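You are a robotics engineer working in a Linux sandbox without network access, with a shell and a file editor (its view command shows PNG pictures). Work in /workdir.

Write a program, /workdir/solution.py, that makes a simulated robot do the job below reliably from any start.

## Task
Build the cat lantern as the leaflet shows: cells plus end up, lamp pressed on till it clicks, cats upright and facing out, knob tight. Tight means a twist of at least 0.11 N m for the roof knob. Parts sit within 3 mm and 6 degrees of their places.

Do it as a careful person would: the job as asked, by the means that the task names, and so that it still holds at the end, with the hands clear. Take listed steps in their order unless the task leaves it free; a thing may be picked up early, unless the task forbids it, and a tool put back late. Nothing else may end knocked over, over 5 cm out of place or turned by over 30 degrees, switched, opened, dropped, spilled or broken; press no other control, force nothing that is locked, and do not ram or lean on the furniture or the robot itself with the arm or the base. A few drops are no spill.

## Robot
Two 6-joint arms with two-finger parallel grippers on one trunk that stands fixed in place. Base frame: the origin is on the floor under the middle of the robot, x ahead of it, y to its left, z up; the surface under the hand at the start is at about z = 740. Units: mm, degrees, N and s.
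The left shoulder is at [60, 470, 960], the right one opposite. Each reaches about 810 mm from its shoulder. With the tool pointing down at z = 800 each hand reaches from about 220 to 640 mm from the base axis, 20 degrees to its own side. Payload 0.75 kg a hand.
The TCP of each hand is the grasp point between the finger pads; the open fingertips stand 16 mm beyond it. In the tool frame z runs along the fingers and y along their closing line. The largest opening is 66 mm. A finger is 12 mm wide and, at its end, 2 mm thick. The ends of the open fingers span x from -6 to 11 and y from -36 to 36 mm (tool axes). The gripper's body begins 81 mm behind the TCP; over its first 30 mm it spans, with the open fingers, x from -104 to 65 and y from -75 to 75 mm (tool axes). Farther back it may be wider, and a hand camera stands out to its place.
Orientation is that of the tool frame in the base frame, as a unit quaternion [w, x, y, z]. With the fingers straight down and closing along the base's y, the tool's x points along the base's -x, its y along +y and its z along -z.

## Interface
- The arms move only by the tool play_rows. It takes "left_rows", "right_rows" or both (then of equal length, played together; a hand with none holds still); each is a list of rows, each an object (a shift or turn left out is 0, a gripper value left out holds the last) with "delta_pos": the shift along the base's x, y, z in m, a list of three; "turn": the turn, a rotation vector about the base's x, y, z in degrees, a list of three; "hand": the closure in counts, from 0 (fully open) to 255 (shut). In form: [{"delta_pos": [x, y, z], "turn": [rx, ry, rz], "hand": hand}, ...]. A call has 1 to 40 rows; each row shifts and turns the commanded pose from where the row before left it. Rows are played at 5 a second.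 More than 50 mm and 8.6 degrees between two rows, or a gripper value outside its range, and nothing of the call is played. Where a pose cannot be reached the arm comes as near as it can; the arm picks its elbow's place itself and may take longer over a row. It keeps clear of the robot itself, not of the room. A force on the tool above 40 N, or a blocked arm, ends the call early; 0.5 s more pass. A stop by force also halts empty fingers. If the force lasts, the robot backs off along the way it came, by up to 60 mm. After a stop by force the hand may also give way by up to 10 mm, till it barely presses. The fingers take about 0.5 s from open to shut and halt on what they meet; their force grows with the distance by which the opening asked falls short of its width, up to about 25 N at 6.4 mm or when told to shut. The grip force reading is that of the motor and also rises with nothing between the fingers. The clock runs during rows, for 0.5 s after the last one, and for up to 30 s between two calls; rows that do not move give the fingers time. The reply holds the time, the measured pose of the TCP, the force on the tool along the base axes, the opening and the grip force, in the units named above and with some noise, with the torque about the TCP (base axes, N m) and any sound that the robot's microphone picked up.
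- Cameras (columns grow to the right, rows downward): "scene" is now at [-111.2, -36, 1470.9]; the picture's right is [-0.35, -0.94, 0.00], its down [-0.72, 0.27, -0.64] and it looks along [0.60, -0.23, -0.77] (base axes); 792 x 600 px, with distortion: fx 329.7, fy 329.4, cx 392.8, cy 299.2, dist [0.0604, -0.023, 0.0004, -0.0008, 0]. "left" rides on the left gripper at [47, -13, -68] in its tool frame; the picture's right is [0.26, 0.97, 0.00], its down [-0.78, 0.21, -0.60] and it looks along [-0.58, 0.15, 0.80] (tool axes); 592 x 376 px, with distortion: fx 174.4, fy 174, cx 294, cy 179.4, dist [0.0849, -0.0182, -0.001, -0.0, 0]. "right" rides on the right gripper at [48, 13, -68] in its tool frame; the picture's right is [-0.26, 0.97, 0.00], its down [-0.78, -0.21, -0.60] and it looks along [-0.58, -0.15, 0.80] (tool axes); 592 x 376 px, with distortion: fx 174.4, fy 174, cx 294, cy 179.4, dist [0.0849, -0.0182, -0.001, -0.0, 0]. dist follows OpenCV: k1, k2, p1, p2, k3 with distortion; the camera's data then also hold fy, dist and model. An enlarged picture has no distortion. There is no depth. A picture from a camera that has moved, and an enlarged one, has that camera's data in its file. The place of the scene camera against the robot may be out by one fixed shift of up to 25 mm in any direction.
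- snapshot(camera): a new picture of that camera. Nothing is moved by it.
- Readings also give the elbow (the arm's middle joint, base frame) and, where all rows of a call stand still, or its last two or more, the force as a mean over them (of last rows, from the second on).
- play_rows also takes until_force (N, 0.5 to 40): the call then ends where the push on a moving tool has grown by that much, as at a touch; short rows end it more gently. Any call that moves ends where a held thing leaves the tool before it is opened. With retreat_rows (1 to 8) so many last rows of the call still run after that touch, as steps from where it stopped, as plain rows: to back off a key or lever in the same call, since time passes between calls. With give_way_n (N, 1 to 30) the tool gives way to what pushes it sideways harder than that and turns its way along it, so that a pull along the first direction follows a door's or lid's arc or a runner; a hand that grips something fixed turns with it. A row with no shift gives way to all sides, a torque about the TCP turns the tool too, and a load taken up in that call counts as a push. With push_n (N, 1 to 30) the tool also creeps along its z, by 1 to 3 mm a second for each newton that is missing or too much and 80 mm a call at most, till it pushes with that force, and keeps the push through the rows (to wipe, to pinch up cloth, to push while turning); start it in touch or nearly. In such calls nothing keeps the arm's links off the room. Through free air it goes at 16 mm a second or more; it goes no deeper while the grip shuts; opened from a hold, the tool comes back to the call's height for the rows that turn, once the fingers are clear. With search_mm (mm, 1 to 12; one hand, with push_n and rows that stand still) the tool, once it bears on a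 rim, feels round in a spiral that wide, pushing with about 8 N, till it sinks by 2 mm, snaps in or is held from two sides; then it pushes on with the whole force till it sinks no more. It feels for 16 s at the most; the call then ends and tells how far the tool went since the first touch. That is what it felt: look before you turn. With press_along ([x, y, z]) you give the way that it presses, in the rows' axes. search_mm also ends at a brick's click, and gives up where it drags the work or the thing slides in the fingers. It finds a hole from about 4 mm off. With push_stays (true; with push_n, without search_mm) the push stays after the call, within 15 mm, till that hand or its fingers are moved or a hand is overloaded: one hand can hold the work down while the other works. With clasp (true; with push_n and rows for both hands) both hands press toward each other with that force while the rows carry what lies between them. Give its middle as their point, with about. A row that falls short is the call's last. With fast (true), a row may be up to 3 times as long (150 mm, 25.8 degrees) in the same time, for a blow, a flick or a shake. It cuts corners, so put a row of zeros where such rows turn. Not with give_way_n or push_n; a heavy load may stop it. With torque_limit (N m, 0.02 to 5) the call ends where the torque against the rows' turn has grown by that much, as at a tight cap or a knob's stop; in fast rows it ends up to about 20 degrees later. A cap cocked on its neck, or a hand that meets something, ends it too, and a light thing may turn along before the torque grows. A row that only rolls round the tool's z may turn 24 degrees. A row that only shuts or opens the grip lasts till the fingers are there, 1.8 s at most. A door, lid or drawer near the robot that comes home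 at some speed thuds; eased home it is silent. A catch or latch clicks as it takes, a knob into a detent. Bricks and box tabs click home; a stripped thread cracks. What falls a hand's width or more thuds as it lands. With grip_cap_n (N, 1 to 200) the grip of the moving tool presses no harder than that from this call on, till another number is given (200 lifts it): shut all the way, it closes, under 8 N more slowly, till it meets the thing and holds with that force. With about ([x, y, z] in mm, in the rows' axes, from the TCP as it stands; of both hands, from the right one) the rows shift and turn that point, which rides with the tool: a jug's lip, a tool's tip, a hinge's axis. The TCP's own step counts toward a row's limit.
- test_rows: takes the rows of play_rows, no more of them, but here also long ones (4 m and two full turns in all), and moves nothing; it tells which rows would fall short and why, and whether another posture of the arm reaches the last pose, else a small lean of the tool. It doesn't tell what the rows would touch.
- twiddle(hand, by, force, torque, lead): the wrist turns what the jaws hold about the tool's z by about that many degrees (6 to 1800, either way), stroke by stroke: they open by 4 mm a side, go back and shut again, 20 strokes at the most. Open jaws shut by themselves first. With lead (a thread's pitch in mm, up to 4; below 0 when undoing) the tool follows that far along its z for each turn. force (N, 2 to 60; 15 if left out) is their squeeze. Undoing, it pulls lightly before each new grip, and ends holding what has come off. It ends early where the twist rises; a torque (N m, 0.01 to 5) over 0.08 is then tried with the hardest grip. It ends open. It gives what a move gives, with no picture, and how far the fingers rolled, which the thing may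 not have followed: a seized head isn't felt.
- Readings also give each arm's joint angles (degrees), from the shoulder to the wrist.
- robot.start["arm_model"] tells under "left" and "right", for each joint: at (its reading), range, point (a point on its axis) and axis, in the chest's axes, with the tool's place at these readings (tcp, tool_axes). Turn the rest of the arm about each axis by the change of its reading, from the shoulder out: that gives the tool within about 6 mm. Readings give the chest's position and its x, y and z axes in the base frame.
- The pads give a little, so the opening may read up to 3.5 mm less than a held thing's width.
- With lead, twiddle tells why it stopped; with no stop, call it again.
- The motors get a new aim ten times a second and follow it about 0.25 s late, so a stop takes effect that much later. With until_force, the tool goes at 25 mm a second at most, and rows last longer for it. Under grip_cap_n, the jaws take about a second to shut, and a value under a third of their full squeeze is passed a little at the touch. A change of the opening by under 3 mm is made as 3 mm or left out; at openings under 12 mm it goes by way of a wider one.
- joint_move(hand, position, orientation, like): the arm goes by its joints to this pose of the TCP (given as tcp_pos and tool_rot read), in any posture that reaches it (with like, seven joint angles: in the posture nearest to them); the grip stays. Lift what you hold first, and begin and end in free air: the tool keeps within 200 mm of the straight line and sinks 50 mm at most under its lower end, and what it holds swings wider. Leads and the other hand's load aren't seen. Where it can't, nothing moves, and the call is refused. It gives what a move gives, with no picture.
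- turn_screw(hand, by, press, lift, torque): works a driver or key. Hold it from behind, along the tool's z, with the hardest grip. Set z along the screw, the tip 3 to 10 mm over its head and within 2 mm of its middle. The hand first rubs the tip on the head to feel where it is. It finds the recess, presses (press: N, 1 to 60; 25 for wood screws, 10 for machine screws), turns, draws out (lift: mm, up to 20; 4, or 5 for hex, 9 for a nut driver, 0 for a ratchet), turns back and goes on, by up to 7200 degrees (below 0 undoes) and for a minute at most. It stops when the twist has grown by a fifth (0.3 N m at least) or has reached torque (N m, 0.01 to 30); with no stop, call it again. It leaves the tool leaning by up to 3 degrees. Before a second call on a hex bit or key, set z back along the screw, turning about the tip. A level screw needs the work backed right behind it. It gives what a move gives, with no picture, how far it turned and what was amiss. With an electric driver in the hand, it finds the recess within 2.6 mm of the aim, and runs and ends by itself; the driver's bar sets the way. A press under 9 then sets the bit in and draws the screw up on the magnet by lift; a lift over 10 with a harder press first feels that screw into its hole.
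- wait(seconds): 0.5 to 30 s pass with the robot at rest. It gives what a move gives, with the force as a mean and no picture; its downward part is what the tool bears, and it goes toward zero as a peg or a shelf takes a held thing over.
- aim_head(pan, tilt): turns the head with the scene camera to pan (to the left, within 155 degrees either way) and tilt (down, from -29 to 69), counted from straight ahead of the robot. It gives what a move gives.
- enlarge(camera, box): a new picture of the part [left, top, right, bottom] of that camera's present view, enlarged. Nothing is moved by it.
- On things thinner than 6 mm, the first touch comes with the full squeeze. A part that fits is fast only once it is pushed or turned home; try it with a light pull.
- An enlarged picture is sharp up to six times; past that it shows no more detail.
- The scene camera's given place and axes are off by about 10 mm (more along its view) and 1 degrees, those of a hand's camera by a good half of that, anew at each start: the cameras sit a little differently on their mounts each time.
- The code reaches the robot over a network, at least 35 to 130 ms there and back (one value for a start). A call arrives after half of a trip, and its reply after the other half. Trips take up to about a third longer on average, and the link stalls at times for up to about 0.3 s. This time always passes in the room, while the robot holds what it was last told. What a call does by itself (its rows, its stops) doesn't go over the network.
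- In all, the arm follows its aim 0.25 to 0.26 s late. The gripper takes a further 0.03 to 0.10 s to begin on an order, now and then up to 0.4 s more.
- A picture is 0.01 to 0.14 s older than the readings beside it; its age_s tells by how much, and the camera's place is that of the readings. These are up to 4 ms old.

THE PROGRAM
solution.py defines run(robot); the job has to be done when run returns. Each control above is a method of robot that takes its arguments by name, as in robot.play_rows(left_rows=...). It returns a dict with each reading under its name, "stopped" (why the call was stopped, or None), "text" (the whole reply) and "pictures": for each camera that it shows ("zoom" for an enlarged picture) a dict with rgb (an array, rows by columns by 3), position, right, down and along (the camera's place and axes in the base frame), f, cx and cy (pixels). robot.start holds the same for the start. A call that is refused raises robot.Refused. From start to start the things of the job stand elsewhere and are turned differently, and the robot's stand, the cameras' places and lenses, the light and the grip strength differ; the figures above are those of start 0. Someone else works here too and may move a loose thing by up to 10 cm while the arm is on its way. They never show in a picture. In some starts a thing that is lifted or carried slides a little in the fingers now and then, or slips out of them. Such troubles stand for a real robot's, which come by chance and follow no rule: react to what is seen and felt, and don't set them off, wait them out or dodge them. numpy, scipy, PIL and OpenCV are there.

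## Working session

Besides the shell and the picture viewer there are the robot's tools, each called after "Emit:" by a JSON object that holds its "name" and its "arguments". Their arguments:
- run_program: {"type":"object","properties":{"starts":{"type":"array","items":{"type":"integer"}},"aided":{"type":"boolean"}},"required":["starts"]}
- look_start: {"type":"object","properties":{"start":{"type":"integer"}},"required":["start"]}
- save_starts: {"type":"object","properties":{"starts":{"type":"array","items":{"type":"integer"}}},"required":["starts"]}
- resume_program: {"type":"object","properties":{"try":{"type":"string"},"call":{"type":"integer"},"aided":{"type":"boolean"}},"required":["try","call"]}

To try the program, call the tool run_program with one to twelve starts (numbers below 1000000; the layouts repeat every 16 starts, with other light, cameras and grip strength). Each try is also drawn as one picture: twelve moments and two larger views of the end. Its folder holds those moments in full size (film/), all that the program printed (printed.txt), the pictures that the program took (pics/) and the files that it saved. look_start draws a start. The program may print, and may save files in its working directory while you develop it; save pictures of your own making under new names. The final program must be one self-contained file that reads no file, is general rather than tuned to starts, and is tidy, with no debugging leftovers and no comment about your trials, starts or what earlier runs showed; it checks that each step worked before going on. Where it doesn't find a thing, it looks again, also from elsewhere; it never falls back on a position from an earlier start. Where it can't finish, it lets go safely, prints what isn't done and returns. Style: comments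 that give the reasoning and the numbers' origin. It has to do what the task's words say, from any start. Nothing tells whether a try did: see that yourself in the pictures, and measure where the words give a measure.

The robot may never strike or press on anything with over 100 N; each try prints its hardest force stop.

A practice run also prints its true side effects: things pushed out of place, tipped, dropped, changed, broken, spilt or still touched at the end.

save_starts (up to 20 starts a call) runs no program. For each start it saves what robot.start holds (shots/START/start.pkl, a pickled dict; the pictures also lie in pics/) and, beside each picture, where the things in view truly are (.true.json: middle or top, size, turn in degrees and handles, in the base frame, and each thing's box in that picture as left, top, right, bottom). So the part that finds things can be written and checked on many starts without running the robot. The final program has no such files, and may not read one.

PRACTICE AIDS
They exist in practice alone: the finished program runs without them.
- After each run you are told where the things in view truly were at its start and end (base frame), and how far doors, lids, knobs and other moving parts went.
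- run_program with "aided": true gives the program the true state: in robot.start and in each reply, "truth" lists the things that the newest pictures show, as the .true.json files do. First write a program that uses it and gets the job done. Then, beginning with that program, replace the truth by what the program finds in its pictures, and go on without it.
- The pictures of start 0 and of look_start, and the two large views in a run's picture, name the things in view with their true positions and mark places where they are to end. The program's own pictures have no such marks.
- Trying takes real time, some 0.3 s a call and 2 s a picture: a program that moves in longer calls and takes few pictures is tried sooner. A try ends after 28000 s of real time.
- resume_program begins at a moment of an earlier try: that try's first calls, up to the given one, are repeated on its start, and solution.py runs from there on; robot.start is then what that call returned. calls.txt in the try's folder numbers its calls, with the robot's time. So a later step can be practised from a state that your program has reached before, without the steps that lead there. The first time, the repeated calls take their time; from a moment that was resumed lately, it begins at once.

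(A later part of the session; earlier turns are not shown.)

Emit:
{"name": "run_program", "arguments": {"starts": [21,26,23,24]}}

```text
start 21: the program ran to its end; ended at 1325 s after 1006 calls; force stops 0; side effects: ln knob is still touched; picture: runs/013_start21/film.png
truly, at the start (base frame, mm): alkaline cell middle [247.0, 170.0, 765.0], turned 5.0 degrees; alkaline cell middle [337.0, 119.0, 779.0], turned 29.0 degrees; alkaline cell middle [267.0, -149.0, 779.0], turned -145.0 degrees; lamp diffuser middle [345.0, -324.0, 763.0], turned 51.0 degrees; corner post middle [382.0, -8.0, 801.0], turned -90.0 degrees; corner post middle [382.0, -58.0, 801.0], turned -90.0 degrees; corner post middle [437.0, -8.0, 801.0], turned -90.0 degrees; corner post middle [437.0, -58.0, 801.0], turned -90.0 degrees; corner post middle [492.0, -8.0, 801.0], turned -90.0 degrees; corner post middle [492.0, -58.0, 801.0], turned -90.0 degrees; cat panel middle [383.0, 145.0, 789.0], turned -90.0 degrees; cat panel middle [383.0, 65.0, 789.0], turned -90.0 degrees; cat panel middle [438.0, 145.0, 789.0], turned -90.0 degrees; cat panel middle [438.0, 65.0, 789.0], turned -90.0 degrees; cat panel middle [493.0, 145.0, 789.0], turned -90.0 degrees; cat panel middle [493.0, 65.0, 789.0], turned -90.0 degrees
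truly, at the end (base frame, mm): alkaline cell middle [406.0, -179.0, 787.0], turned 96.0 degrees; alkaline cell middle [382.0, -166.0, 787.0], turned 86.0 degrees; alkaline cell middle [383.0, -193.0, 787.0], turned -142.0 degrees; lamp diffuser middle [390.0, -179.0, 831.0], turned 68.0 degrees; corner post middle [439.0, -205.0, 808.0], turned -150.0 degrees; corner post middle [392.0, -124.0, 808.0], turned -150.0 degrees; corner post middle [345.0, -151.0, 808.0], turned -90.0 degrees; corner post middle [345.0, -205.0, 808.0], turned -150.0 degrees; corner post middle [439.0, -151.0, 808.0], turned -90.0 degrees; cat panel middle [369.0, -219.0, 810.0], turned -30.0 degrees; cat panel middle [415.0, -219.0, 810.0], turned 30.0 degrees; cat panel middle [369.0, -138.0, 810.0], turned -150.0 degrees; cat panel middle [439.0, -178.0, 810.0], turned 90.0 degrees; cat panel middle [345.0, -178.0, 810.0], turned -90.0 degrees; cat panel middle [416.0, -137.0, 810.0], turned 150.0 degrees; top frame middle [394.0, -177.0, 850.0], turned -91.0 degrees
Not done: the knob does not go into its seat
1324.6 #1006 END real 2714 cpu 193

start 26: the program ran to its end; ended at 502 s after 323 calls; force stops 0; side effects: none; picture: runs/013_start26/film.png
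truly, at the start (base frame, mm): alkaline cell middle [349.0, 317.0, 779.0], turned -146.0 degrees; alkaline cell middle [284.0, 209.0, 779.0], turned -177.0 degrees; alkaline cell middle [287.0, 61.0, 779.0], turned 7.0 degrees; lamp diffuser middle [265.0, -49.0, 763.0], turned -47.0 degrees; corner post middle [382.0, 142.0, 801.0], turned -90.0 degrees; corner post middle [382.0, 92.0, 801.0], turned -90.0 degrees; corner post middle [437.0, 142.0, 801.0], turned -90.0 degrees; corner post middle [437.0, 92.0, 801.0], turned -90.0 degrees; corner post middle [492.0, 142.0, 801.0], turned -90.0 degrees; corner post middle [492.0, 92.0, 801.0], turned -90.0 degrees; cat panel middle [383.0, 295.0, 789.0], turned -90.0 degrees; cat panel middle [383.0, 215.0, 789.0], turned -90.0 degrees; cat panel middle [438.0, 295.0, 789.0], turned -90.0 degrees; cat panel middle [438.0, 215.0, 789.0], turned -90.0 degrees; cat panel middle [493.0, 295.0, 789.0], turned -90.0 degrees; cat panel middle [493.0, 215.0, 789.0], turned -90.0 degrees
truly, at the end (base frame, mm): alkaline cell middle [383.0, -18.0, 787.0], turned -172.0 degrees; alkaline cell middle [406.0, -31.0, 787.0], turned -150.0 degrees; alkaline cell middle [383.0, -44.0, 787.0], turned 5.0 degrees; lamp diffuser middle [265.0, -49.0, 763.0], turned -47.0 degrees; corner post middle [382.0, 142.0, 801.0], turned -90.0 degrees; corner post middle [382.0, 92.0, 801.0], turned -90.0 degrees; corner post middle [437.0, 142.0, 801.0], turned -90.0 degrees; corner post middle [437.0, 92.0, 801.0], turned -90.0 degrees; corner post middle [492.0, 142.0, 801.0], turned -90.0 degrees; corner post middle [492.0, 92.0, 801.0], turned -90.0 degrees; cat panel middle [384.0, 295.0, 789.0], turned -90.0 degrees; cat panel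 middle [384.0, 215.0, 789.0], turned -90.0 degrees; cat panel middle [439.0, 295.0, 789.0], turned -90.0 degrees; cat panel middle [439.0, 215.0, 789.0], turned -90.0 degrees; cat panel middle [494.0, 295.0, 789.0], turned -90.0 degrees; cat panel middle [494.0, 215.0, 789.0], turned -90.0 degrees
Not done: a lamp is nowhere to be seen
 502.1 #323 END real 746 cpu 144

start 23: the program ran to its end; ended at 1438 s after 1140 calls; force stops 1, the hardest at 40 N; side effects: ln knob is still touched; picture: runs/013_start23/film.png
truly, at the start (base frame, mm): alkaline cell middle [325.0, 148.0, 765.0], turned 14.0 degrees; alkaline cell middle [398.0, 53.0, 779.0], turned 69.0 degrees; alkaline cell middle [279.0, -60.0, 747.0], turned 87.0 degrees; lamp diffuser middle [348.0, -216.0, 763.0], turned 142.0 degrees; corner post middle [432.0, -58.0, 801.0], turned -90.0 degrees; corner post middle [432.0, -108.0, 801.0], turned -90.0 degrees; corner post middle [487.0, -58.0, 801.0], turned -90.0 degrees; corner post middle [487.0, -108.0, 801.0], turned -90.0 degrees; corner post middle [542.0, -58.0, 801.0], turned -90.0 degrees; corner post middle [542.0, -108.0, 801.0], turned -90.0 degrees; cat panel middle [433.0, 95.0, 789.0], turned -90.0 degrees; cat panel middle [433.0, 15.0, 789.0], turned -90.0 degrees; cat panel middle [488.0, 95.0, 789.0], turned -90.0 degrees; cat panel middle [488.0, 15.0, 789.0], turned -90.0 degrees; cat panel middle [543.0, 95.0, 789.0], turned -90.0 degrees; cat panel middle [543.0, 15.0, 789.0], turned -90.0 degrees
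truly, at the end (base frame, mm): alkaline cell middle [433.0, -216.0, 787.0], turned -94.0 degrees; alkaline cell middle [456.0, -229.0, 787.0], turned 20.0 degrees; alkaline cell middle [433.0, -243.0, 787.0], turned -84.0 degrees; lamp diffuser middle [440.0, -230.0, 831.0], turned 128.0 degrees; corner post middle [488.0, -256.0, 808.0], turned -150.0 degrees; corner post middle [442.0, -174.0, 808.0], turned -150.0 degrees; corner post middle [395.0, -201.0, 808.0], turned -90.0 degrees; corner post middle [394.0, -255.0, 808.0], turned -150.0 degrees; cat panel middle [465.0, -269.0, 810.0], turned 30.0 degrees; cat panel middle [465.0, -188.0, 809.0], turned 149.0 degrees; cat panel middle [395.0, -228.0, 809.0], turned -91.0 degrees; cat panel middle [488.0, -229.0, 810.0], turned 90.0 degrees; cat panel middle [418.0, -188.0, 810.0], turned -150.0 degrees; cat panel middle [418.0, -269.0, 809.0], turned -30.0 degrees; top frame middle [442.0, -227.0, 850.0], turned -90.0 degrees; lantern roof middle [421.0, -229.0, 882.0], turned 2.0 degrees
Not done: the knob does not go into its seat
1437.6 #1140 END real 3002 cpu 210

start 24: the program ran to its end; ended at 1006 s after 787 calls; force stops 0; side effects: ln panel1 is still touched; picture: runs/013_start24/film.png
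truly, at the start (base frame, mm): alkaline cell middle [399.0, 318.0, 747.0], turned 3.0 degrees; alkaline cell middle [373.0, 234.0, 779.0], turned -48.0 degrees; alkaline cell middle [279.0, -63.0, 747.0], turned -91.0 degrees; lamp diffuser middle [348.0, -275.0, 763.0], turned -78.0 degrees; corner post middle [432.0, 92.0, 801.0], turned -90.0 degrees; corner post middle [432.0, 42.0, 801.0], turned -90.0 degrees; corner post middle [487.0, 92.0, 801.0], turned -90.0 degrees; corner post middle [487.0, 42.0, 801.0], turned -90.0 degrees; corner post middle [542.0, 92.0, 801.0], turned -90.0 degrees; corner post middle [542.0, 42.0, 801.0], turned -90.0 degrees; cat panel middle [433.0, 245.0, 789.0], turned -90.0 degrees; cat panel middle [433.0, 165.0, 789.0], turned -90.0 degrees; cat panel middle [488.0, 245.0, 789.0], turned -90.0 degrees; cat panel middle [488.0, 165.0, 789.0], turned -90.0 degrees; cat panel middle [543.0, 245.0, 789.0], turned -90.0 degrees; cat panel middle [543.0, 165.0, 789.0], turned -90.0 degrees
truly, at the end (base frame, mm): alkaline cell middle [457.0, -82.0, 787.0], turned 99.0 degrees; alkaline cell middle [434.0, -68.0, 787.0], turned -53.0 degrees; alkaline cell middle [433.0, -95.0, 787.0], turned 96.0 degrees; lamp diffuser middle [442.0, -82.0, 831.0], turned -60.0 degrees; corner post middle [441.0, -136.0, 808.0], turned -92.0 degrees; corner post middle [488.0, -110.0, 808.0], turned -152.0 degrees; corner post middle [430.0, -22.0, 814.0], turned -151.0 degrees; corner post middle [395.0, -54.0, 808.0], turned -91.0 degrees; corner post middle [394.0, -108.0, 808.0], turned -151.0 degrees; corner post middle [490.0, -57.0, 808.0], turned -91.0 degrees; cat panel middle [383.0, -14.0, 955.0], turned 15.0 degrees; cat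 panel middle [466.0, -44.0, 810.0], turned 152.0 degrees; cat panel middle [512.0, 31.0, 764.0], turned -175.0 degrees; cat panel middle [491.0, 163.0, 789.0], turned -90.0 degrees; cat panel middle [417.0, -122.0, 809.0], turned -31.0 degrees; cat panel middle [546.0, 163.0, 789.0], turned -90.0 degrees
Not done: no clear way for the right arm
1006.3 #787 END real 1732 cpu 212
```

```bash
cd /workdir; ls runs | tail; for s in 21 23 24 26; do mkdir -p keep/013_start$s; cp runs/013_start$s/{out.txt,log.pkl,calls.txt,film.png} keep/013_start$s/ 2>/dev/null; du -sh runs/013_start$s; done; grep -v -E "  tool |travel|reached|  cal |surprise" runs/013_start21/out.txt | cut -c1-190 | sed -n 1,140p
```

```text
010_start31
011_start21
011_start23
011_start24
011_start26
012_start21
013_start21
013_start23
013_start24
013_start26
335M	runs/013_start21
344M	runs/013_start23
242M	runs/013_start24
91M	runs/013_start26
   9.4 #4 leaflet [np.float64(0.6456140350877193), np.float64(0.9892857142857143), np.float64(0.6510791366906474)] [196.2   38.36 -12.92]
  14.0 #6 cal right 0.76 [-1.61 21.38  2.17 -0.94  0.69 -1.71]
  19.1 #8 cal right 0.68 [ 2.08 -4.37  0.38  1.14  0.83 -0.46]
  24.9 #10 cal right 0.67 [ 0.68  1.14  0.3   0.04  0.02 -0.16]
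  28.8 #12 cal right 0.72 [-0.1  -2.12 -0.69 -0.24  0.15 -0.01]
  39.7 #15 cal left 0.71 [ 30.76 -10.35 -19.02  -2.01  -1.     1.97]
  44.5 #17 cal left 0.75 [ 3.68  5.35 -0.68 -0.94  0.19 -0.21]
  51.3 #19 cal left 0.70 [ 1.17 -2.73 -0.99 -0.11 -0.32 -0.19]
  57.6 #21 cal left 0.72 [-0.34  0.58 -0.17 -0.06 -0.03  0.04]
  63.8 #23 cal left 0.75 [ 0.05 -0.01 -0.03 -0.06  0.01  0.02]
 112.6 #50 found lamp 0.80 [-103.15  152.07   10.39] 0.64
 112.6 #50 found diffuser 0.76 [ -44.91 -143.82    8.86] 0.80
 112.6 #50 found cell 0.65 [-52.89 298.92  25.18] 0.05
 112.6 #50 found cell 0.64 [-123.36   31.14   25.52] 0.13
 112.6 #50 found knob 0.63 [-93.11 -48.93  13.27] 0.06
 112.6 #50 found roof 0.61 [  31.38 -341.16   28.04] 0.18
 112.6 #50 found cell 0.59 [-143.27  349.73   11.53] 0.22
 112.6 #50 CHOSE cell [-52.89 298.92  25.18] right tilt 30.00 [-0. -0. 41.]
 149.7 #53   board 0.84 [-0.41 -0.14 -0.    0.   -0.    0.03]
 149.7 #56   measure cell [(0.93, 217), (0.86, 7)] [-0.57 -0.61  1.13  0.34 -0.04 -0.21]
 158.1 #61 gripped cell 12.90 [-0.45  0.45  0.22  0.13 -0.32  0.08] [ 5.  10.5  0.2]
 160.2 #62 bring right 1.50 0 inf
 164.9 #64   board 0.81 [-0.38 -0.16 -0.    0.   -0.    0.01]
 164.9 #67   measure cell [(0.84, 232), (0.81, 118)] [ 0.71  0.87 -0.27 -0.94 -0.19  0.64]
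 168.9 #69   board 0.81 [-0.38 -0.16 -0.   -0.   -0.    0.01]
 168.9 #73   measure cell [(0.87, 224), (0.87, 111), (0.97, 99)] [-0.27 -0.39  0.35 -0.02  0.06 -0.17]
 168.9 #73   hover [ 0.82 -0.03 -0.73] [ 1.9  1.7 -1.8]
 172.9 #74   down 8.50 [-0.9  -0.5  -1.06] [-2.4 -0.6 -2.2]
 174.9 #75   down -1.00 [0.03 0.13 1.  ] [-1.9 -1.1 -1.3]
 178.4 #78   board 0.81 [-0.39 -0.27  0.    0.   -0.    0.01]
 178.4 #81   measure cell [(0.81, 113), (0.82, 108)] [-0.17  0.63 -0.09  0.15  0.21 -0.17]
 178.4 #81 SEATED cell [-0.17  0.63 -0.09  0.15  0.21 -0.17]
 178.4 #81 CHOSE cell [-143.27  349.73   11.53] right tilt 30.00 [-0.  0. 41.]
 185.8 #84   board 0.91 [-0.33 -0.27  0.   -0.   -0.    0.03]
 185.8 #87   measure cell [(0.91, 223)] [ 0.09 -0.62  1.06  0.58 -0.3   1.35]
 188.0 #89   board 0.91 [-0.34 -0.26  0.   -0.   -0.    0.03]
 188.0 #92   measure cell [(0.93, 215), (0.5, 16)] [ 0.09  0.16 -0.19 -0.08  0.09 -0.11]
 193.8 #95 gripped cell 12.60 [-1.16  0.43 -0.81 -0.02 -0.07 -0.23] [0.1 0.9 0.3]
 195.8 #96 bring right 1.53 0 inf
 201.6 #98   board 0.81 [-0.4  -0.28  0.    0.   -0.    0.  ]
 201.6 #101   measure cell [(0.88, 209), (0.86, 128)] [-0.46  0.95 -1.52 -0.69  0.88 -0.38]
 205.5 #103   board 0.83 [-0.41 -0.26  0.    0.   -0.    0.  ]
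 205.5 #107   measure cell [(0.88, 216), (0.84, 99), (0.96, 122)] [-0.17 -0.09 -0.01  0.07  0.1  -0.19]
 205.5 #107   hover [-1.4   0.07 -0.67] [ 6.8  3.6 -0.7]
 209.5 #108   down 8.50 [ 0.03 -0.26  1.18] [ 1.7  1.  -1.1]
 211.5 #109   down -1.00 [ 0.2  -0.28  0.56] [ 0.2  0.8 -1.2]
 214.8 #112   board 0.81 [-0.4  -0.28  0.    0.   -0.    0.  ]
 214.8 #115   measure cell [(0.78, 175), (0.79, 80)] [-0.38 -0.22 -0.19 -0.21  0.67 -0.29]
 214.8 #115 SEATED cell [-0.38 -0.22 -0.19 -0.21  0.67 -0.29]
 214.8 #115 CHOSE cell [-123.36   31.14   25.52] right tilt 0.00 [ 0.  0. 41.]
 222.4 #118   board 0.81 [-0.38 -0.22 -0.    0.   -0.    0.01]
 222.4 #121   measure cell [(0.84, 231), (0.89, 71)] [-0.15 -0.07  0.31 -0.03  0.23 -2.11]
 228.3 #124 gripped cell 12.90 [ 0.23  0.35 -0.97  0.    0.24 -0.07] [-2.6 -4.7  0. ]
 230.3 #125 bring right 0.06 0 inf
 232.9 #127   board 0.82 [-0.45 -0.26 -0.    0.   -0.   -0.01]
 232.9 #130   measure cell [(0.83, 235), (0.73, 51)] [ 0.65 -0.04  0.78 -0.37 -1.38 -0.12]
 237.1 #132   board 0.81 [-0.44 -0.26  0.    0.   -0.   -0.01]
 237.1 #136   measure cell [(0.85, 237), (0.43, 44), (0.85, 277)] [-0.32 -0.06  0.43  0.17  0.26 -0.39]
 237.1 #136   hover [-0.65  0.17 -1.01] [-2.3 -2.3 -4. ]
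 241.0 #137   down 8.50 [0.59 0.6  1.05] [-1.6 -0.8 -0.2]
 243.2 #138   down -1.00 [ 0.08 -0.01  2.33] [-1.3 -1.1  0.6]
 246.8 #141   board 0.81 [-0.47 -0.36  0.    0.   -0.   -0.01]
 246.8 #144   measure cell [(0.75, 205), (0.73, 110)] [ 0.01  0.06 -0.42 -0.19  0.35 -0.43]
 246.8 #144 SEATED cell [ 0.01  0.06 -0.42 -0.19  0.35 -0.43]
 246.8 #144 CHOSE lamp [-103.15  152.07   10.39] right tilt 0.00 [ 0.  0. 15.]
 252.5 #147   board 0.85 [-0.44 -0.34 -0.    0.   -0.    0.01]
 252.5 #150   measure lamp [(0.89, 416), (0.84, 147)] [-0.19 -0.27  0.65  0.19 -0.04  1.  ]
 259.8 #154 gripped lamp 18.50 [-0.41  0.78 -0.8  -0.06  0.09 -0.25] [ 0.  -0.5 -0.1]
 261.8 #155 bring right 0.01 0 inf
 264.9 #157   board 0.81 [-0.47 -0.37  0.    0.   -0.   -0.01]
 264.9 #160   measure lamp [(0.79, 363), (0.7, 152)] [-0.18  0.37 -0.37 -0.98 -1.05 -1.39]
 267.7 #162   board 0.82 [-0.47 -0.36  0.    0.   -0.   -0.01]
 267.7 #166   measure lamp [(0.88, 369), (0.5, 144), (0.9, 500)] [-0.14 -0.1   0.28  0.39  1.19  0.46]
 267.7 #166   hover [-0.38 -0.61 -0.25] [-0.7  0.8 -1.4]
 271.8 #167   down 0.50 [1.31 1.12 5.24] [-4.8 -4.   1.9]
 271.8 #167 BLOCKED lamp
 273.6 #169   board 0.81 [-0.5  -0.39  0.    0.   -0.   -0.01]
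 273.6 #173   measure lamp [(0.73, 367), (0.6, 141), (0.76, 499)] [-0.14 -1.22  0.03 -6.11  1.32  3.08]
 273.6 #173   hover [-1.3  -1.78 -0.06] [ 1.9  0.6 -1.7]
 277.7 #174   down 0.50 [ 0.9  -0.01  5.93] [-3.4 -2.7  7.2]
 277.7 #174 BLOCKED lamp
 279.5 #176   board 0.80 [-0.54 -0.47  0.    0.   -0.   -0.02]
 279.5 #180   measure lamp [(0.83, 368), (0.67, 138), (0.87, 493)] [-0.08 -0.06  0.09  0.44  0.01  1.11]
 279.5 #180   hover [-0.83 -0.87  0.35] [-1.8 -3.1 -3.3]
 283.5 #181   down 0.50 [-0.16 -0.12  1.79] [-2.  -1.4  0.6]
 284.9 #182   down -1.00 [-0.13  0.01  3.19] [ 0.8 -0.4  4.4]
 288.5 #188   measure lamp [(0.89, 420), (0.74, 224)] [-0.26 -0.17  2.    0.39 -0.5   0.72]
 288.5 #188 SEATED lamp [-0.26 -0.17  2.    0.39 -0.5   0.72]
 288.5 #188 UPON right 0.01 0.00
 292.4 #194   measure lamp [(0.9, 413), (0.69, 222)] [ 0.07 -0.12  0.25  0.09 -0.25  0.08]
 299.8 #197   press 12 [-0.1   0.05  0.34] [3.1 2.8 7.5] [1.72, 1.81, 7.71]
 301.6 #198   press 16 [-0.1   0.05  0.44] [ 0.6 -0.9  9.7] [-0.45, -0.69, 10.64]
 303.4 #199   press 20 [-0.03 -0.02  0.53] [-1.  -0.3 13.8] [0.78, 0.96, 14.3]
 305.2 #200   press 24 [ 0.02 -0.09  0.63] [ 4.1  4.7 19.7] [4.95, 4.5, 19.43]
 306.9 #201   press 28 [ 0.06 -0.01  0.73] [ 2.6  2.  22.9] [2.34, 2.31, 22.88]
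 308.7 #202   press 32 [ 0.61 -0.14  1.5 ] [ 0.9  1.7 22.7] [-0.53, -0.2, 24.44]
 313.1 #205   board 0.79 [ 0.19  0.39 -0.   -0.   -0.    0.02]
 313.1 #208   measure lamp [(0.84, 418), (0.49, 221)] [ 0.1  -0.4   0.87  0.87 -0.91  1.19]
 313.1 #208 SEATED lamp [ 0.1  -0.4   0.87  0.87 -0.91  1.19]
 313.1 #208 CHOSE diffuser [ -44.91 -143.82    8.86] right tilt 0.00 [0. 0. 9.]
 317.9 #211   board 0.79 [ 0.21  0.39 -0.   -0.   -0.    0.03]
 317.9 #214   measure diffuser [(0.96, 206), (0.39, 82)] [ 0.33  0.05 -0.06  0.56  0.01 -0.56]
 325.4 #218 gripped diffuser 25.80 [ 0.36  0.05 -0.88 -0.01  0.13 -0.03] [ 2.6  1.5 -0.2]
 327.4 #219 bring right 0.01 0 inf
 330.4 #221   board 0.79 [ 0.2   0.4  -0.   -0.   -0.    0.02]
 330.4 #224   measure diffuser [(0.78, 175), (0.31, 52)] [ 0.12  0.24 -0.45  0.08 -0.75  0.46]
 333.2 #226   board 0.80 [ 0.19  0.4  -0.   -0.   -0.    0.02]
 333.2 #230   measure diffuser [(0.78, 177), (0.36, 53), (0.84, 241)] [ 0.02  0.01  0.08 -0.21  0.26  0.11]
 333.2 #230   hover [-0.56 -1.08 -0.39] [-0.2  0.  -2.1]
 337.6 #231   down 1.50 [ 0.45 -0.11  0.43] [ 2.8  3.3 -0.3]
 339.0 #232   down -1.00 [0.56 0.06 1.22] [6.1 5.2 3. ]
 342.5 #235   board 0.78 [ 0.2   0.36 -0.   -0.   -0.    0.02]
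 342.5 #238   measure diffuser [(0.91, 187), (0.23, 87)] [ 0.54  0.11  0.34  0.5  -0.46  0.08]
 342.5 #238 SEATED diffuser [ 0.27 -0.23  0.34  0.51 -0.45  1.74]
 342.5 #238 CHOSE post [ 47.2  172.1   46.45] right tilt 7.00 [ 0. -0. 74.]
 354.7 #241   board 0.79 [ 0.17  0.39 -0.   -0.   -0.    0.02]
 354.7 #244   measure post [(0.73, 478), (0.48, 250)] [ 1.02 -0.96  1.22 -0.62 -0.51 -0.03]
 362.2 #248 gripped post 15.40 [ 0.74 -0.22  0.61  0.05  0.25  0.02] [-5.  -6.6  0.1]
 364.2 #249 bring right 0.08 0 inf
 367.9 #251   board 0.80 [ 0.15  0.36 -0.   -0.   -0.    0.02]
 367.9 #254   measure post [(0.57, 495), (0.52, 144)] [-0.26  0.68 -0.32  0.59 -0.2   0.6 ]
 370.8 #256   board 0.79 [ 0.15  0.33 -0.   -0.   -0.    0.02]
 370.8 #260   measure post [(0.62, 502), (0.33, 141), (0.91, 242)] [-0.71  0.57  0.44  0.51  0.66 -0.19]
 370.8 #260   hover [ 0.76 -0.13  0.51] [-0.7 -1.3 -2.4]
 375.0 #261   down 2.50 [ 0.24 -0.09  0.03] [-1.7 -1.6 -2.9]
 376.4 #262   down -1.00 [0.91 0.5  1.13] [ 1.1  0.9 -0.7]
 380.0 #268   measure post [(0.85, 471), (0.54, 261)] [ 0.1  -0.26 -0.04 -0.18  0.12  0.33]
 380.0 #268 SEATED post [ 0.1  -0.26 -0.04 -0.18  0.12  0.33]
 380.0 #268 CHOSE post [ -7.8  172.1   46.45] right tilt 0.00 [ 0. -0. 74.]
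 386.5 #274   measure post [(0.69, 461), (0.5, 306)] [ 1.08 -1.3   1.21 -0.78 -0.52 -0.04]
 395.2 #279 gripped post 15.40 [ 0.07 -1.16 -1.73  0.03  0.01 -0.04] [-2.5 -3.6 -0.6]
 397.2 #280 bring right 0.13 0 inf
 401.5 #282   board 0.81 [ 0.21  0.23  0.    0.   -0.    0.03]
 401.5 #285   measure post [(0.54, 540), (0.68, 180)] [-1.53 -0.13 -0.46 -0.04  0.88  0.64]
 404.3 #287   board 0.80 [ 0.21  0.24  0.    0.   -0.    0.03]
 404.3 #291   measure post [(0.52, 543), (0.46, 164), (0.88, 230)] [-0.18 -0.05  0.38  0.08  0.19 -0.25]
 404.3 #291   hover [1.28 0.34 0.1 ] [ 2.9  3.  -0.1]
 408.2 #292   down 2.50 [ 0.14 -0.51  0.99] [-0.5  0.2 -2. ]
 410.0 #293   down -1.00 [ 0.12 -0.64  0.68] [ 1.8  0.3 -0.7]
 413.3 #296   board 0.80 [ 0.23  0.35 -0.   -0.   -0.    0.03]
```

View /workdir/runs/013_start21/film.png

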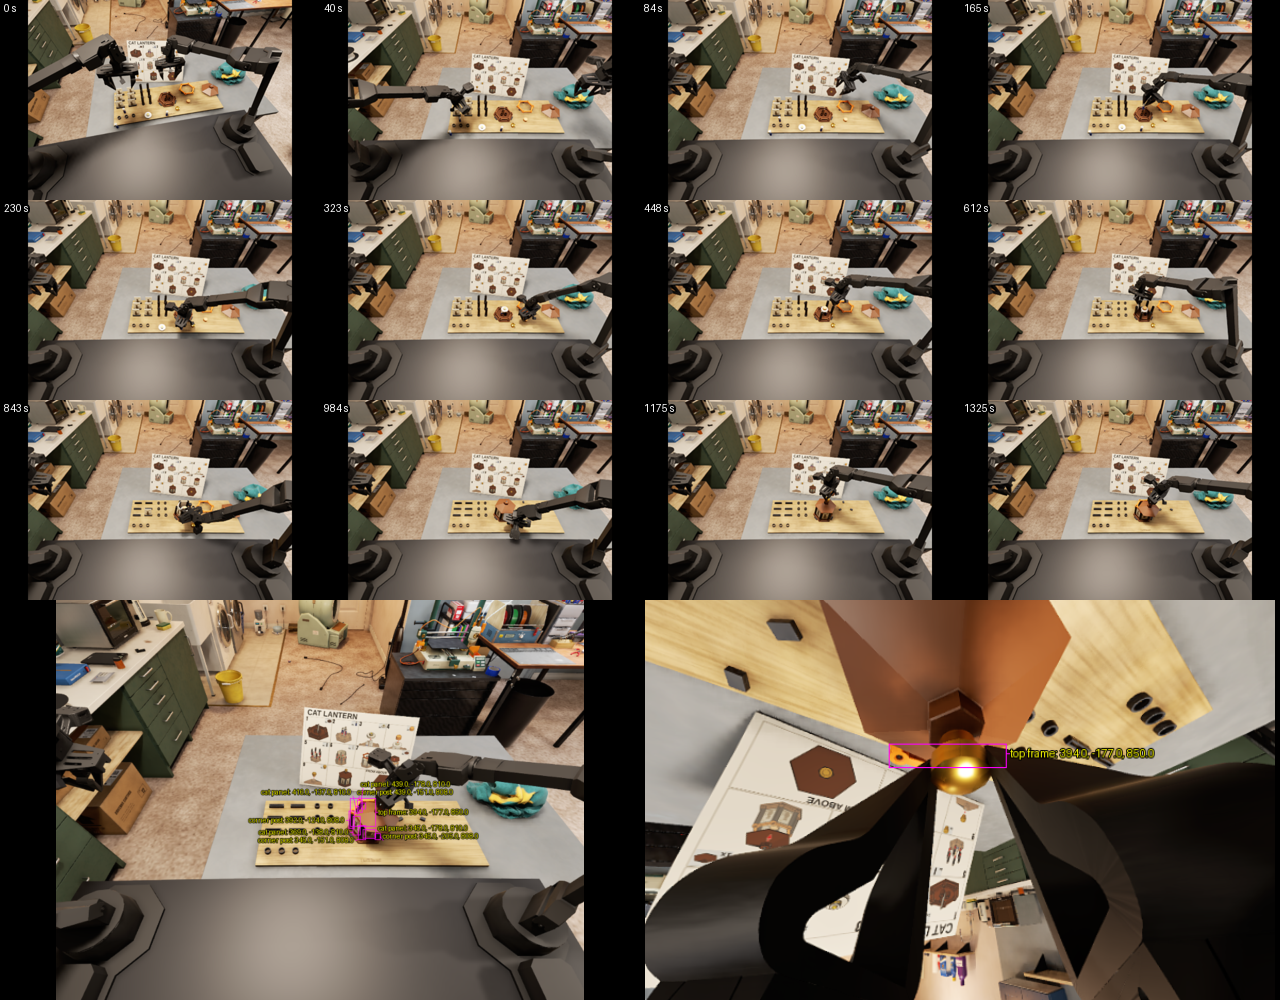

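```bash
cd /workdir && cat > lg.sh <<'E'
#!/bin/bash
# lg.sh RUN [from to] : compact log
grep -v -E "  tool |travel|reached|  cal |surprise|  board " runs/$1*/out.txt | awk -v a=${2:-0} -v b=${3:-99999} '{n=substr($2,2)+0; if(n>=a&&n<=b)print}' | sed -E 's/ +/ /g; s/\[ /[/g' | cut -c1-170
E
chmod +x lg.sh; ./lg.sh 013_start21 296 | grep -v -E "measure post" | head -150
```

```text
 413.3 #299 SEATED post [0.3 -0.2 -0.68 -0.01 -0.1 -0.14]
 413.3 #299 CHOSE post [102.2 122.1 46.45] right tilt 7.00 [0. -0. 74.]
 426.4 #309 gripped post 15.40 [0.09 0.09 -0.03 -0.11 -0.13 -0.22] [-3.7 -3.3 -0.2]
 428.5 #310 bring right 0.08 0 inf
 435.3 #321 hover [0.63 0.41 0.49] [-5.9 -4.2 -0.2]
 439.5 #322 down 2.50 [0.3 0.38 0.85] [-1.6 -0.8 0.2]
 441.1 #323 down -1.00 [1.65 0.89 1.03] [3.3 2.8 1.6]
 445.0 #329 SEATED post [0.03 -0.03 0.43 0.02 0.02 -0.59]
 445.0 #329 CHOSE post [-7.8 122.1 46.45] right tilt 0.00 [-0. 0. 74.]
 458.1 #339 gripped post 15.40 [0.1 -0.75 0.85 0.19 -0.04 0.2 ] [5.3 8.2 0.3]
 460.1 #340 bring right 0.12 0 inf
 466.2 #351 hover [0.28 -0.63 -0.83] [1. 1.7 -2. ]
 470.3 #352 down 2.50 [0.58 0.46 0.16] [-2.1 -2.3 -1.5]
 471.7 #353 down -1.00 [-0.23 0.79 0.31] [2.3 2.7 0.1]
 475.4 #359 SEATED post [0.81 -0.37 -1.44 -0.12 -0.11 0.34]
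 475.4 #359 CHOSE post [47.2 122.1 46.45] right tilt 0.00 [0. -0. 74.]
 486.9 #368 gripped post 15.40 [-0.45 0.17 0.5 -0.03 -0.07 0.15] [11.4 13. 0.2]
 488.9 #369 bring right 0.16 0 inf
 495.8 #380 hover [0.81 0.61 -0.34] [0.4 0.8 -1.8]
 499.9 #381 down 2.50 [0.4 0.17 0.57] [3.5 2.2 -1.8]
 501.5 #382 down -1.00 [0.28 0.4 0.64] [-1.9 -0.3 0.7]
 505.0 #388 SEATED post [0.78 -0.17 -0.67 -0.31 -0.49 0.29]
 505.0 #388 CHOSE post [102.2 172.1 46.45] right tilt 15.00 [0. -0. 74.]
 520.1 #399 TROUBLE the fingers did not get hold of the post
 520.1 #399 CHOSE post [101.33 171.54 47.56] right tilt 15.00 [0. -0. 74.]
 530.3 #409 gripped post 15.40 [-1.21 0.66 -2.78 -0.11 -0.07 0.17] [-9.4 -10.2 -2.2]
 532.3 #410 bring right 0.27 0 inf
 537.8 #421 hover [-0.61 0.49 1.77] [0. 1.2 -0.6]
 542.0 #422 down 2.50 [3.09 2.09 6.89] [-3. -2.4 3.9]
 542.0 #422 BLOCKED post
 543.8 #428 hover [-3.71 -1.71 0.85] [-0.4 -0.1 -2.2]
 548.1 #429 down 2.50 [0.1 0.01 0.64] [-0.9 -1.8 -3.6]
 549.7 #430 down -1.00 [-0.1 0.19 0.87] [-3.7 -2.6 -2.7]
 553.2 #436 SEATED post [-0.46 -0.04 -0.91 0.33 0.15 0.02]
 553.2 #436 CHOSE panel [103.62 245. 35.62] right tilt 45.00 [0. 0. 61.]
 563.1 #442 measure panel [(0.9, 207), (0.91, 136)] [-0.25 -0.68 -0.05 -0.11 0.6 0.04]
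 568.7 #445 gripped panel 1.70 [0.41 -0.13 0.82 -0.12 0.12 -0.03] [6.8 5.6 -0.7]
 570.8 #446 bring right 4.32 8 inf
 577.5 #451 measure panel [(0.95, 254), (0.67, 49)] [-0.17 -0.78 0.1 -0.83 0.39 -1.45]
 580.4 #457 measure panel [(0.94, 254), (0.6, 30), (0.95, 281)] [-0.02 -0.11 -0.21 -0.55 0.1 0.04]
 580.4 #457 hover [0.3 -0.74 -0.7 ] [1.2 1.8 -2. ]
 585.3 #458 down 63.50 [0.97 -0.07 0.32] [0.3 0. -1.7]
 587.3 #459 down 52.75 [0.43 1.02 0.74] [1.5 1.9 -1.7]
 589.7 #460 down 37.50 [0.48 -0.36 0.95] [-0.8 -1.2 -0.4]
 592.1 #461 down 22.25 [0.18 -0.86 0.84] [-3.1 -5.7 -1.9]
 594.4 #462 down 7.00 [-0.07 0.15 0.21] [-0.4 -2.7 -2.6]
 598.0 #468 measure panel [(0.68, 44)] [-0.25 0.06 4.37 -0.01 -0.8 0.52]
 598.0 #468 SEATED panel [-0.28 -0.44 7.04 -0. -0.8 0.92]
 598.0 #468 TROUBLE the panel does not sit right
 598.0 #468 CHOSE panel [23.38 41.39 62.99] right tilt 0.00 [0. 0. 61.]
 604.0 #474 measure panel [(0.89, 183), (0.6, 88)] [-0.19 -0.58 2.23 0.24 0.53 -0.15]
 611.5 #478 gripped panel 1.70 [0.29 -0.04 -1.57 0.31 0.09 -0. ] [-5.9 -5.9 0.6]
 615.3 #479 bring right 0.26 0 inf
 617.3 #484 measure panel [(0.92, 188), (0.88, 138)] [-0.19 0.97 -7.94 -0. -0.1 -0.21]
 619.9 #490 measure panel [(0.95, 191), (0.88, 139), (0.96, 240)] [-0.06 0.02 0.16 -0. 0.05 -0.03]
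 619.9 #490 hover [-0.4 -0.61 -0.46] [-2.4 -2.9 -2.8]
 624.9 #491 down 63.50 [-0.17 -0.7 -0.14] [-2. -3.3 -2.1]
 627.1 #492 down 50.75 [0.66 -0.05 0.39] [2.4 1.3 -1.6]
 629.5 #493 down 33.50 [0.4 -0.43 -0.05] [0.7 0.7 -3.1]
 631.9 #494 down 16.25 [0.19 -0.06 1.08] [-0.8 -1.2 -0.8]
 634.3 #495 down -1.00 [1.54 1.65 2.73] [1.5 1.8 0.8]
 637.6 #501 measure panel [(0.93, 168), (0.85, 59)] [-0.25 0.39 0.7 -0.06 0.22 -0.27]
 637.6 #501 SEATED panel [-0.59 -0.09 0.7 -0.06 0.22 0.18]
 637.6 #501 CHOSE panel [-6.38 325. 35.62] right tilt 37.00 [0. 0. 61.]
 645.4 #507 measure panel [(0.93, 208), (0.98, 142)] [-0.02 -0.59 -0.71 -0.28 0.92 -0.62]
 652.7 #511 gripped panel 1.70 [0.08 0.12 0.84 0.06 0.13 -0.11] [7.3 12.9 -0.3]
 654.7 #512 bring right 2.75 0 inf
 659.9 #517 measure panel [(0.87, 246), (0.9, 175)] [-0.32 0.96 1.4 0.79 0.13 -0.15]
 662.8 #523 measure panel [(0.84, 248), (0.87, 174), (0.9, 248)] [-0.01 0.18 -0.23 -0.14 0.06 0.02]
 662.8 #523 hover [-2.17 -0.39 0.83] [-2.4 -1.5 -2.7]
 668.0 #524 down 63.50 [-0.93 0.27 -0.17] [2.6 2.2 -1.4]
 670.2 #525 down 50.75 [-0.45 0.59 0.27] [0.4 0.6 -1.6]
 672.6 #526 down 33.50 [-0.52 0.16 0.76] [-2.4 -0.7 -1.8]
 675.0 #527 down 16.25 [-0.07 -0.03 0.53] [-0.4 -0.2 -1.6]
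 677.4 #528 down -1.00 [-0.18 0.96 1.59] [3.5 1.5 0.9]
 681.0 #534 measure panel [(0.94, 62), (0.93, 72)] [0.31 0.29 0.49 0.03 0.08 -0.31]
 681.0 #534 SEATED panel [0.32 0.59 0.49 0.03 0.08 0.09]
 681.0 #534 CHOSE panel [48.62 245. 35.62] right tilt 30.00 [0. 0. 61.]
 691.9 #540 measure panel [(0.97, 217), (0.94, 141)] [-0.14 -0.4 -0.2 -0.01 0.74 -0.01]
 701.8 #545 TROUBLE the fingers did not get hold of the panel
 701.8 #545 CHOSE panel [48.93 244.61 35.41] right tilt 30.00 [0. 0. 61.]
 705.3 #551 measure panel [(0.95, 215), (0.95, 142)] [0.07 0.01 -0.05 0.03 -0.03 0. ]
 707.6 #556 measure panel [(0.96, 216), (0.95, 141)] [-0.02 -0.01 -0.01 -0.06 0.03 -0.02]
 709.9 #561 measure panel [(0.96, 216), (0.95, 142)] [-0.01 0.02 -0.02 -0.01 0.02 0.01]
 718.7 #566 gripped panel 1.70 [1.43 -0.44 -1.57 0.13 0.1 -0.17] [-9. -10.2 -0.1]
 720.7 #567 bring right 1.92 0 inf
 728.2 #572 measure panel [(0.96, 233), (0.79, 155)] [-0.13 0.39 -0.14 -0.06 0.18 -0.34]
 731.1 #578 measure panel [(0.99, 234), (0.8, 152), (1.0, 221)] [0.09 -0.07 0.09 0.07 -0.05 0.02]
 731.1 #578 hover [-0.57 1.26 0.5 ] [6.8 6.9 0.7]
 736.3 #579 down 63.50 [-0.59 0.81 1.14] [-8.3 -9.4 -2.3]
 738.5 #580 down 50.75 [-0.56 0.84 1.02] [-5.7 -7.5 -3.2]
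 740.9 #581 down 33.50 [-0.66 -0.17 0.43] [-3.7 -5.1 -2.5]
 743.2 #582 down 16.25 [-0.61 -0.66 1.38] [-4.2 -5.1 -2.5]
 745.7 #583 down -1.00 [0.18 -0.16 2.78] [-5.8 -6.5 -1.2]
 749.3 #589 measure panel [(0.96, 192), (0.92, 65)] [0.14 -0.16 -0.48 -0.21 -0.07 -0.01]
 749.3 #589 SEATED panel [0.2 -0.75 -0.48 -0.21 -0.07 0.32]
 749.3 #589 CHOSE panel [103.62 325. 35.62] left tilt 45.00 [0. 0. 61.]
 761.5 #596 measure panel [(0.92, 207), (0.95, 139)] [-0.13 -0.47 -0.24 -0.02 1.25 -0.19]
 767.2 #599 gripped panel 1.70 [0.39 -0.1 1.22 0.13 -0.09 -0.48] [13.6 -4.5 -0.3]
 769.2 #600 bring left 4.21 8 inf
 773.5 #605 measure panel [(0.89, 253), (0.81, 136)] [0.71 0.48 0.39 -0.01 -0.44 -0.19]
 776.4 #611 measure panel [(0.88, 257), (0.91, 129), (0.9, 212)] [-0.05 0.25 -0. 0.25 -0. -0.05]
 776.4 #611 hover [-0.54 0.38 -1.73] [-4.2 7.4 -2.8]
 781.2 #612 down 63.50 [-1.22 0.06 -3.68] [-4.7 7.5 -4. ]
 783.0 #613 down 52.75 [-1.3 0.52 -3.5 ] [6.4 -11. -2.1]
 784.9 #614 down 37.50 [-0.71 -0.73 0.05] [-7.2 11.1 -1.8]
 787.1 #615 down 22.25 [-0.43 0.86 -2.21] [-6.5 10.3 -2. ]
 789.3 #616 down 7.00 [-0.62 0.44 -1. ] [-2.2 4.6 0.1]
 792.9 #622 measure panel [(1.0, 16), (0.98, 61)] [0.2 -0.22 -3.7 0.48 0.07 0.35]
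 792.9 #622 SEATED panel [-0.18 -0.16 -1.04 0.48 0.07 0.29]
 792.9 #622 CHOSE panel [48.62 325. 35.62] right tilt 52.00 [0. -12. 62.]
 806.4 #629 measure panel [(0.93, 222), (0.9, 142)] [-0.21 -0.5 -0.46 0. 1.47 0.07]
 815.0 #634 gripped panel 1.70 [2.31 -0.2 0.44 -0.03 0.22 0.09] [-1. 0.9 0.5]
 817.0 #635 bring right 5.15 16 inf
 828.6 #641 measure panel [(0.98, 210), (0.92, 95)] [0.21 -0.03 0.31 -0.29 0.01 -0.21]
 831.5 #647 measure panel [(0.97, 210), (0.92, 97), (0.97, 158)] [-0.06 0.14 0.34 0.15 0.09 0.04]
 831.5 #647 hover [-2.05 1.12 -0.75] [-0.5 2.2 -0.5]
 836.5 #648 down 63.50 [-0.42 0.08 -0.59] [-0.2 1.5 -1.1]
 838.7 #649 down 50.33 [-0.23 0.21 -0.07] [0.7 3.1 -3.7]
 841.1 #650 down 32.67 [0.3 -0.32 -0.38] [0. 0.6 -1.7]
 843.5 #651 down 15.00 [0.09 -0.02 0.51] [0.1 0. -3. ]
 847.0 #657 measure panel [(0.89, 166), (0.95, 86)] [-0.78 -0.34 -4.02 0.56 -0.23 1.02]
 847.0 #657 SEATED panel [-0.91 -0.53 1.31 0.56 -0.23 1.08]
 847.0 #657 CHOSE panel [-6.38 245. 35.62] right tilt 15.00 [0. 0. 61.]
 859.5 #664 measure panel [(0.95, 210), (0.96, 142)] [-0.38 -0.63 -0.37 -0.04 1.62 -0. ]
 861.8 #669 measure panel [(0.96, 210), (0.95, 144)] [0.07 0.17 0.07 0.11 -0.1 -0.04]
 871.7 #674 TROUBLE the fingers did not get hold of the panel
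 871.7 #674 CHOSE panel [-5.76 244.5 35.28] right tilt 15.00 [0. 0. 61.]
 874.6 #680 measure panel [(0.96, 211), (0.97, 144)] [0. -0.04 0. -0.03 -0.01 -0.02]
 880.3 #683 gripped panel 1.70 [0.48 0.13 1.23 0.12 0.03 0.1 ] [13.9 21.1 0.3]
 882.3 #684 bring right 0.28 0 inf
 887.6 #689 measure panel [(0.86, 224), (0.81, 161)] [0.03 0.69 0.54 0.11 0.1 -0.32]
 890.6 #695 measure panel [(0.84, 221), (0.82, 159), (0.86, 237)] [0.02 -0.06 0.14 -0.01 0.01 -0.01]
 890.6 #695 hover [-0.21 0.02 0.67] [-6.2 -4. -3.6]
 895.9 #696 down 63.50 [-0.62 -0.37 1.01] [-1.9 -1.7 -2.9]
 898.1 #697 down 50.75 [0.21 0.47 0.32] [2.7 0.7 -1.1]
 900.5 #698 down 33.50 [-1.61 -1.07 0.41] [-3.2 -2.8 -2.3]
 902.9 #699 down 16.25 [-0.61 -0.35 0.96] [-2.9 -2. -0.6]
 905.3 #700 down -1.00 [-0.11 0.11 1.27] [11. 7.7 1.7]
 908.9 #706 measure panel [(0.98, 215), (0.98, 55)] [-0.01 0. -0.37 -0.15 0.28 -0.09]
 908.9 #706 SEATED panel [0.18 -0.06 -0.37 -0.15 0.28 0.45]
 908.9 #706 CHOSE top frame [66. -170. 13.] right tilt 0.00 [23.38 -40.5 5.5 ]
 913.7 #712 measure top frame [(0.8, 961), (0.82, 874)] [-0.12 -0.56 -0.38 0.02 -0.18 0.12]
 916.1 #717 measure top frame [(0.81, 968), (0.83, 875)] [0.04 -0.04 -0.05 0.05 -0.04 0.01]
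 925.1 #722 gripped top frame 8.70 [0.06 1.35 -1.59 0.07 0.3 -0.08] [3.6 0.9 -0.3]
 927.1 #723 bring right 0.03 0 inf
 930.6 #728 measure top frame [(0.72, 448), (0.82, 908)] [0.17 0.22 0.19 0.11 0.02 -0.21]
 934.1 #734 measure top frame [(0.72, 448), (0.82, 895), (0.71, 455)] [0.03 -0. 0.01 -0.08 -0.03 -0.08]
 934.1 #734 hover [0.27 1.22 0.15] [6.6 4.3 0.1]
 938.9 #735 down -1.50 [0.01 0.07 0.55] [1. 0.9 -1.7]
```

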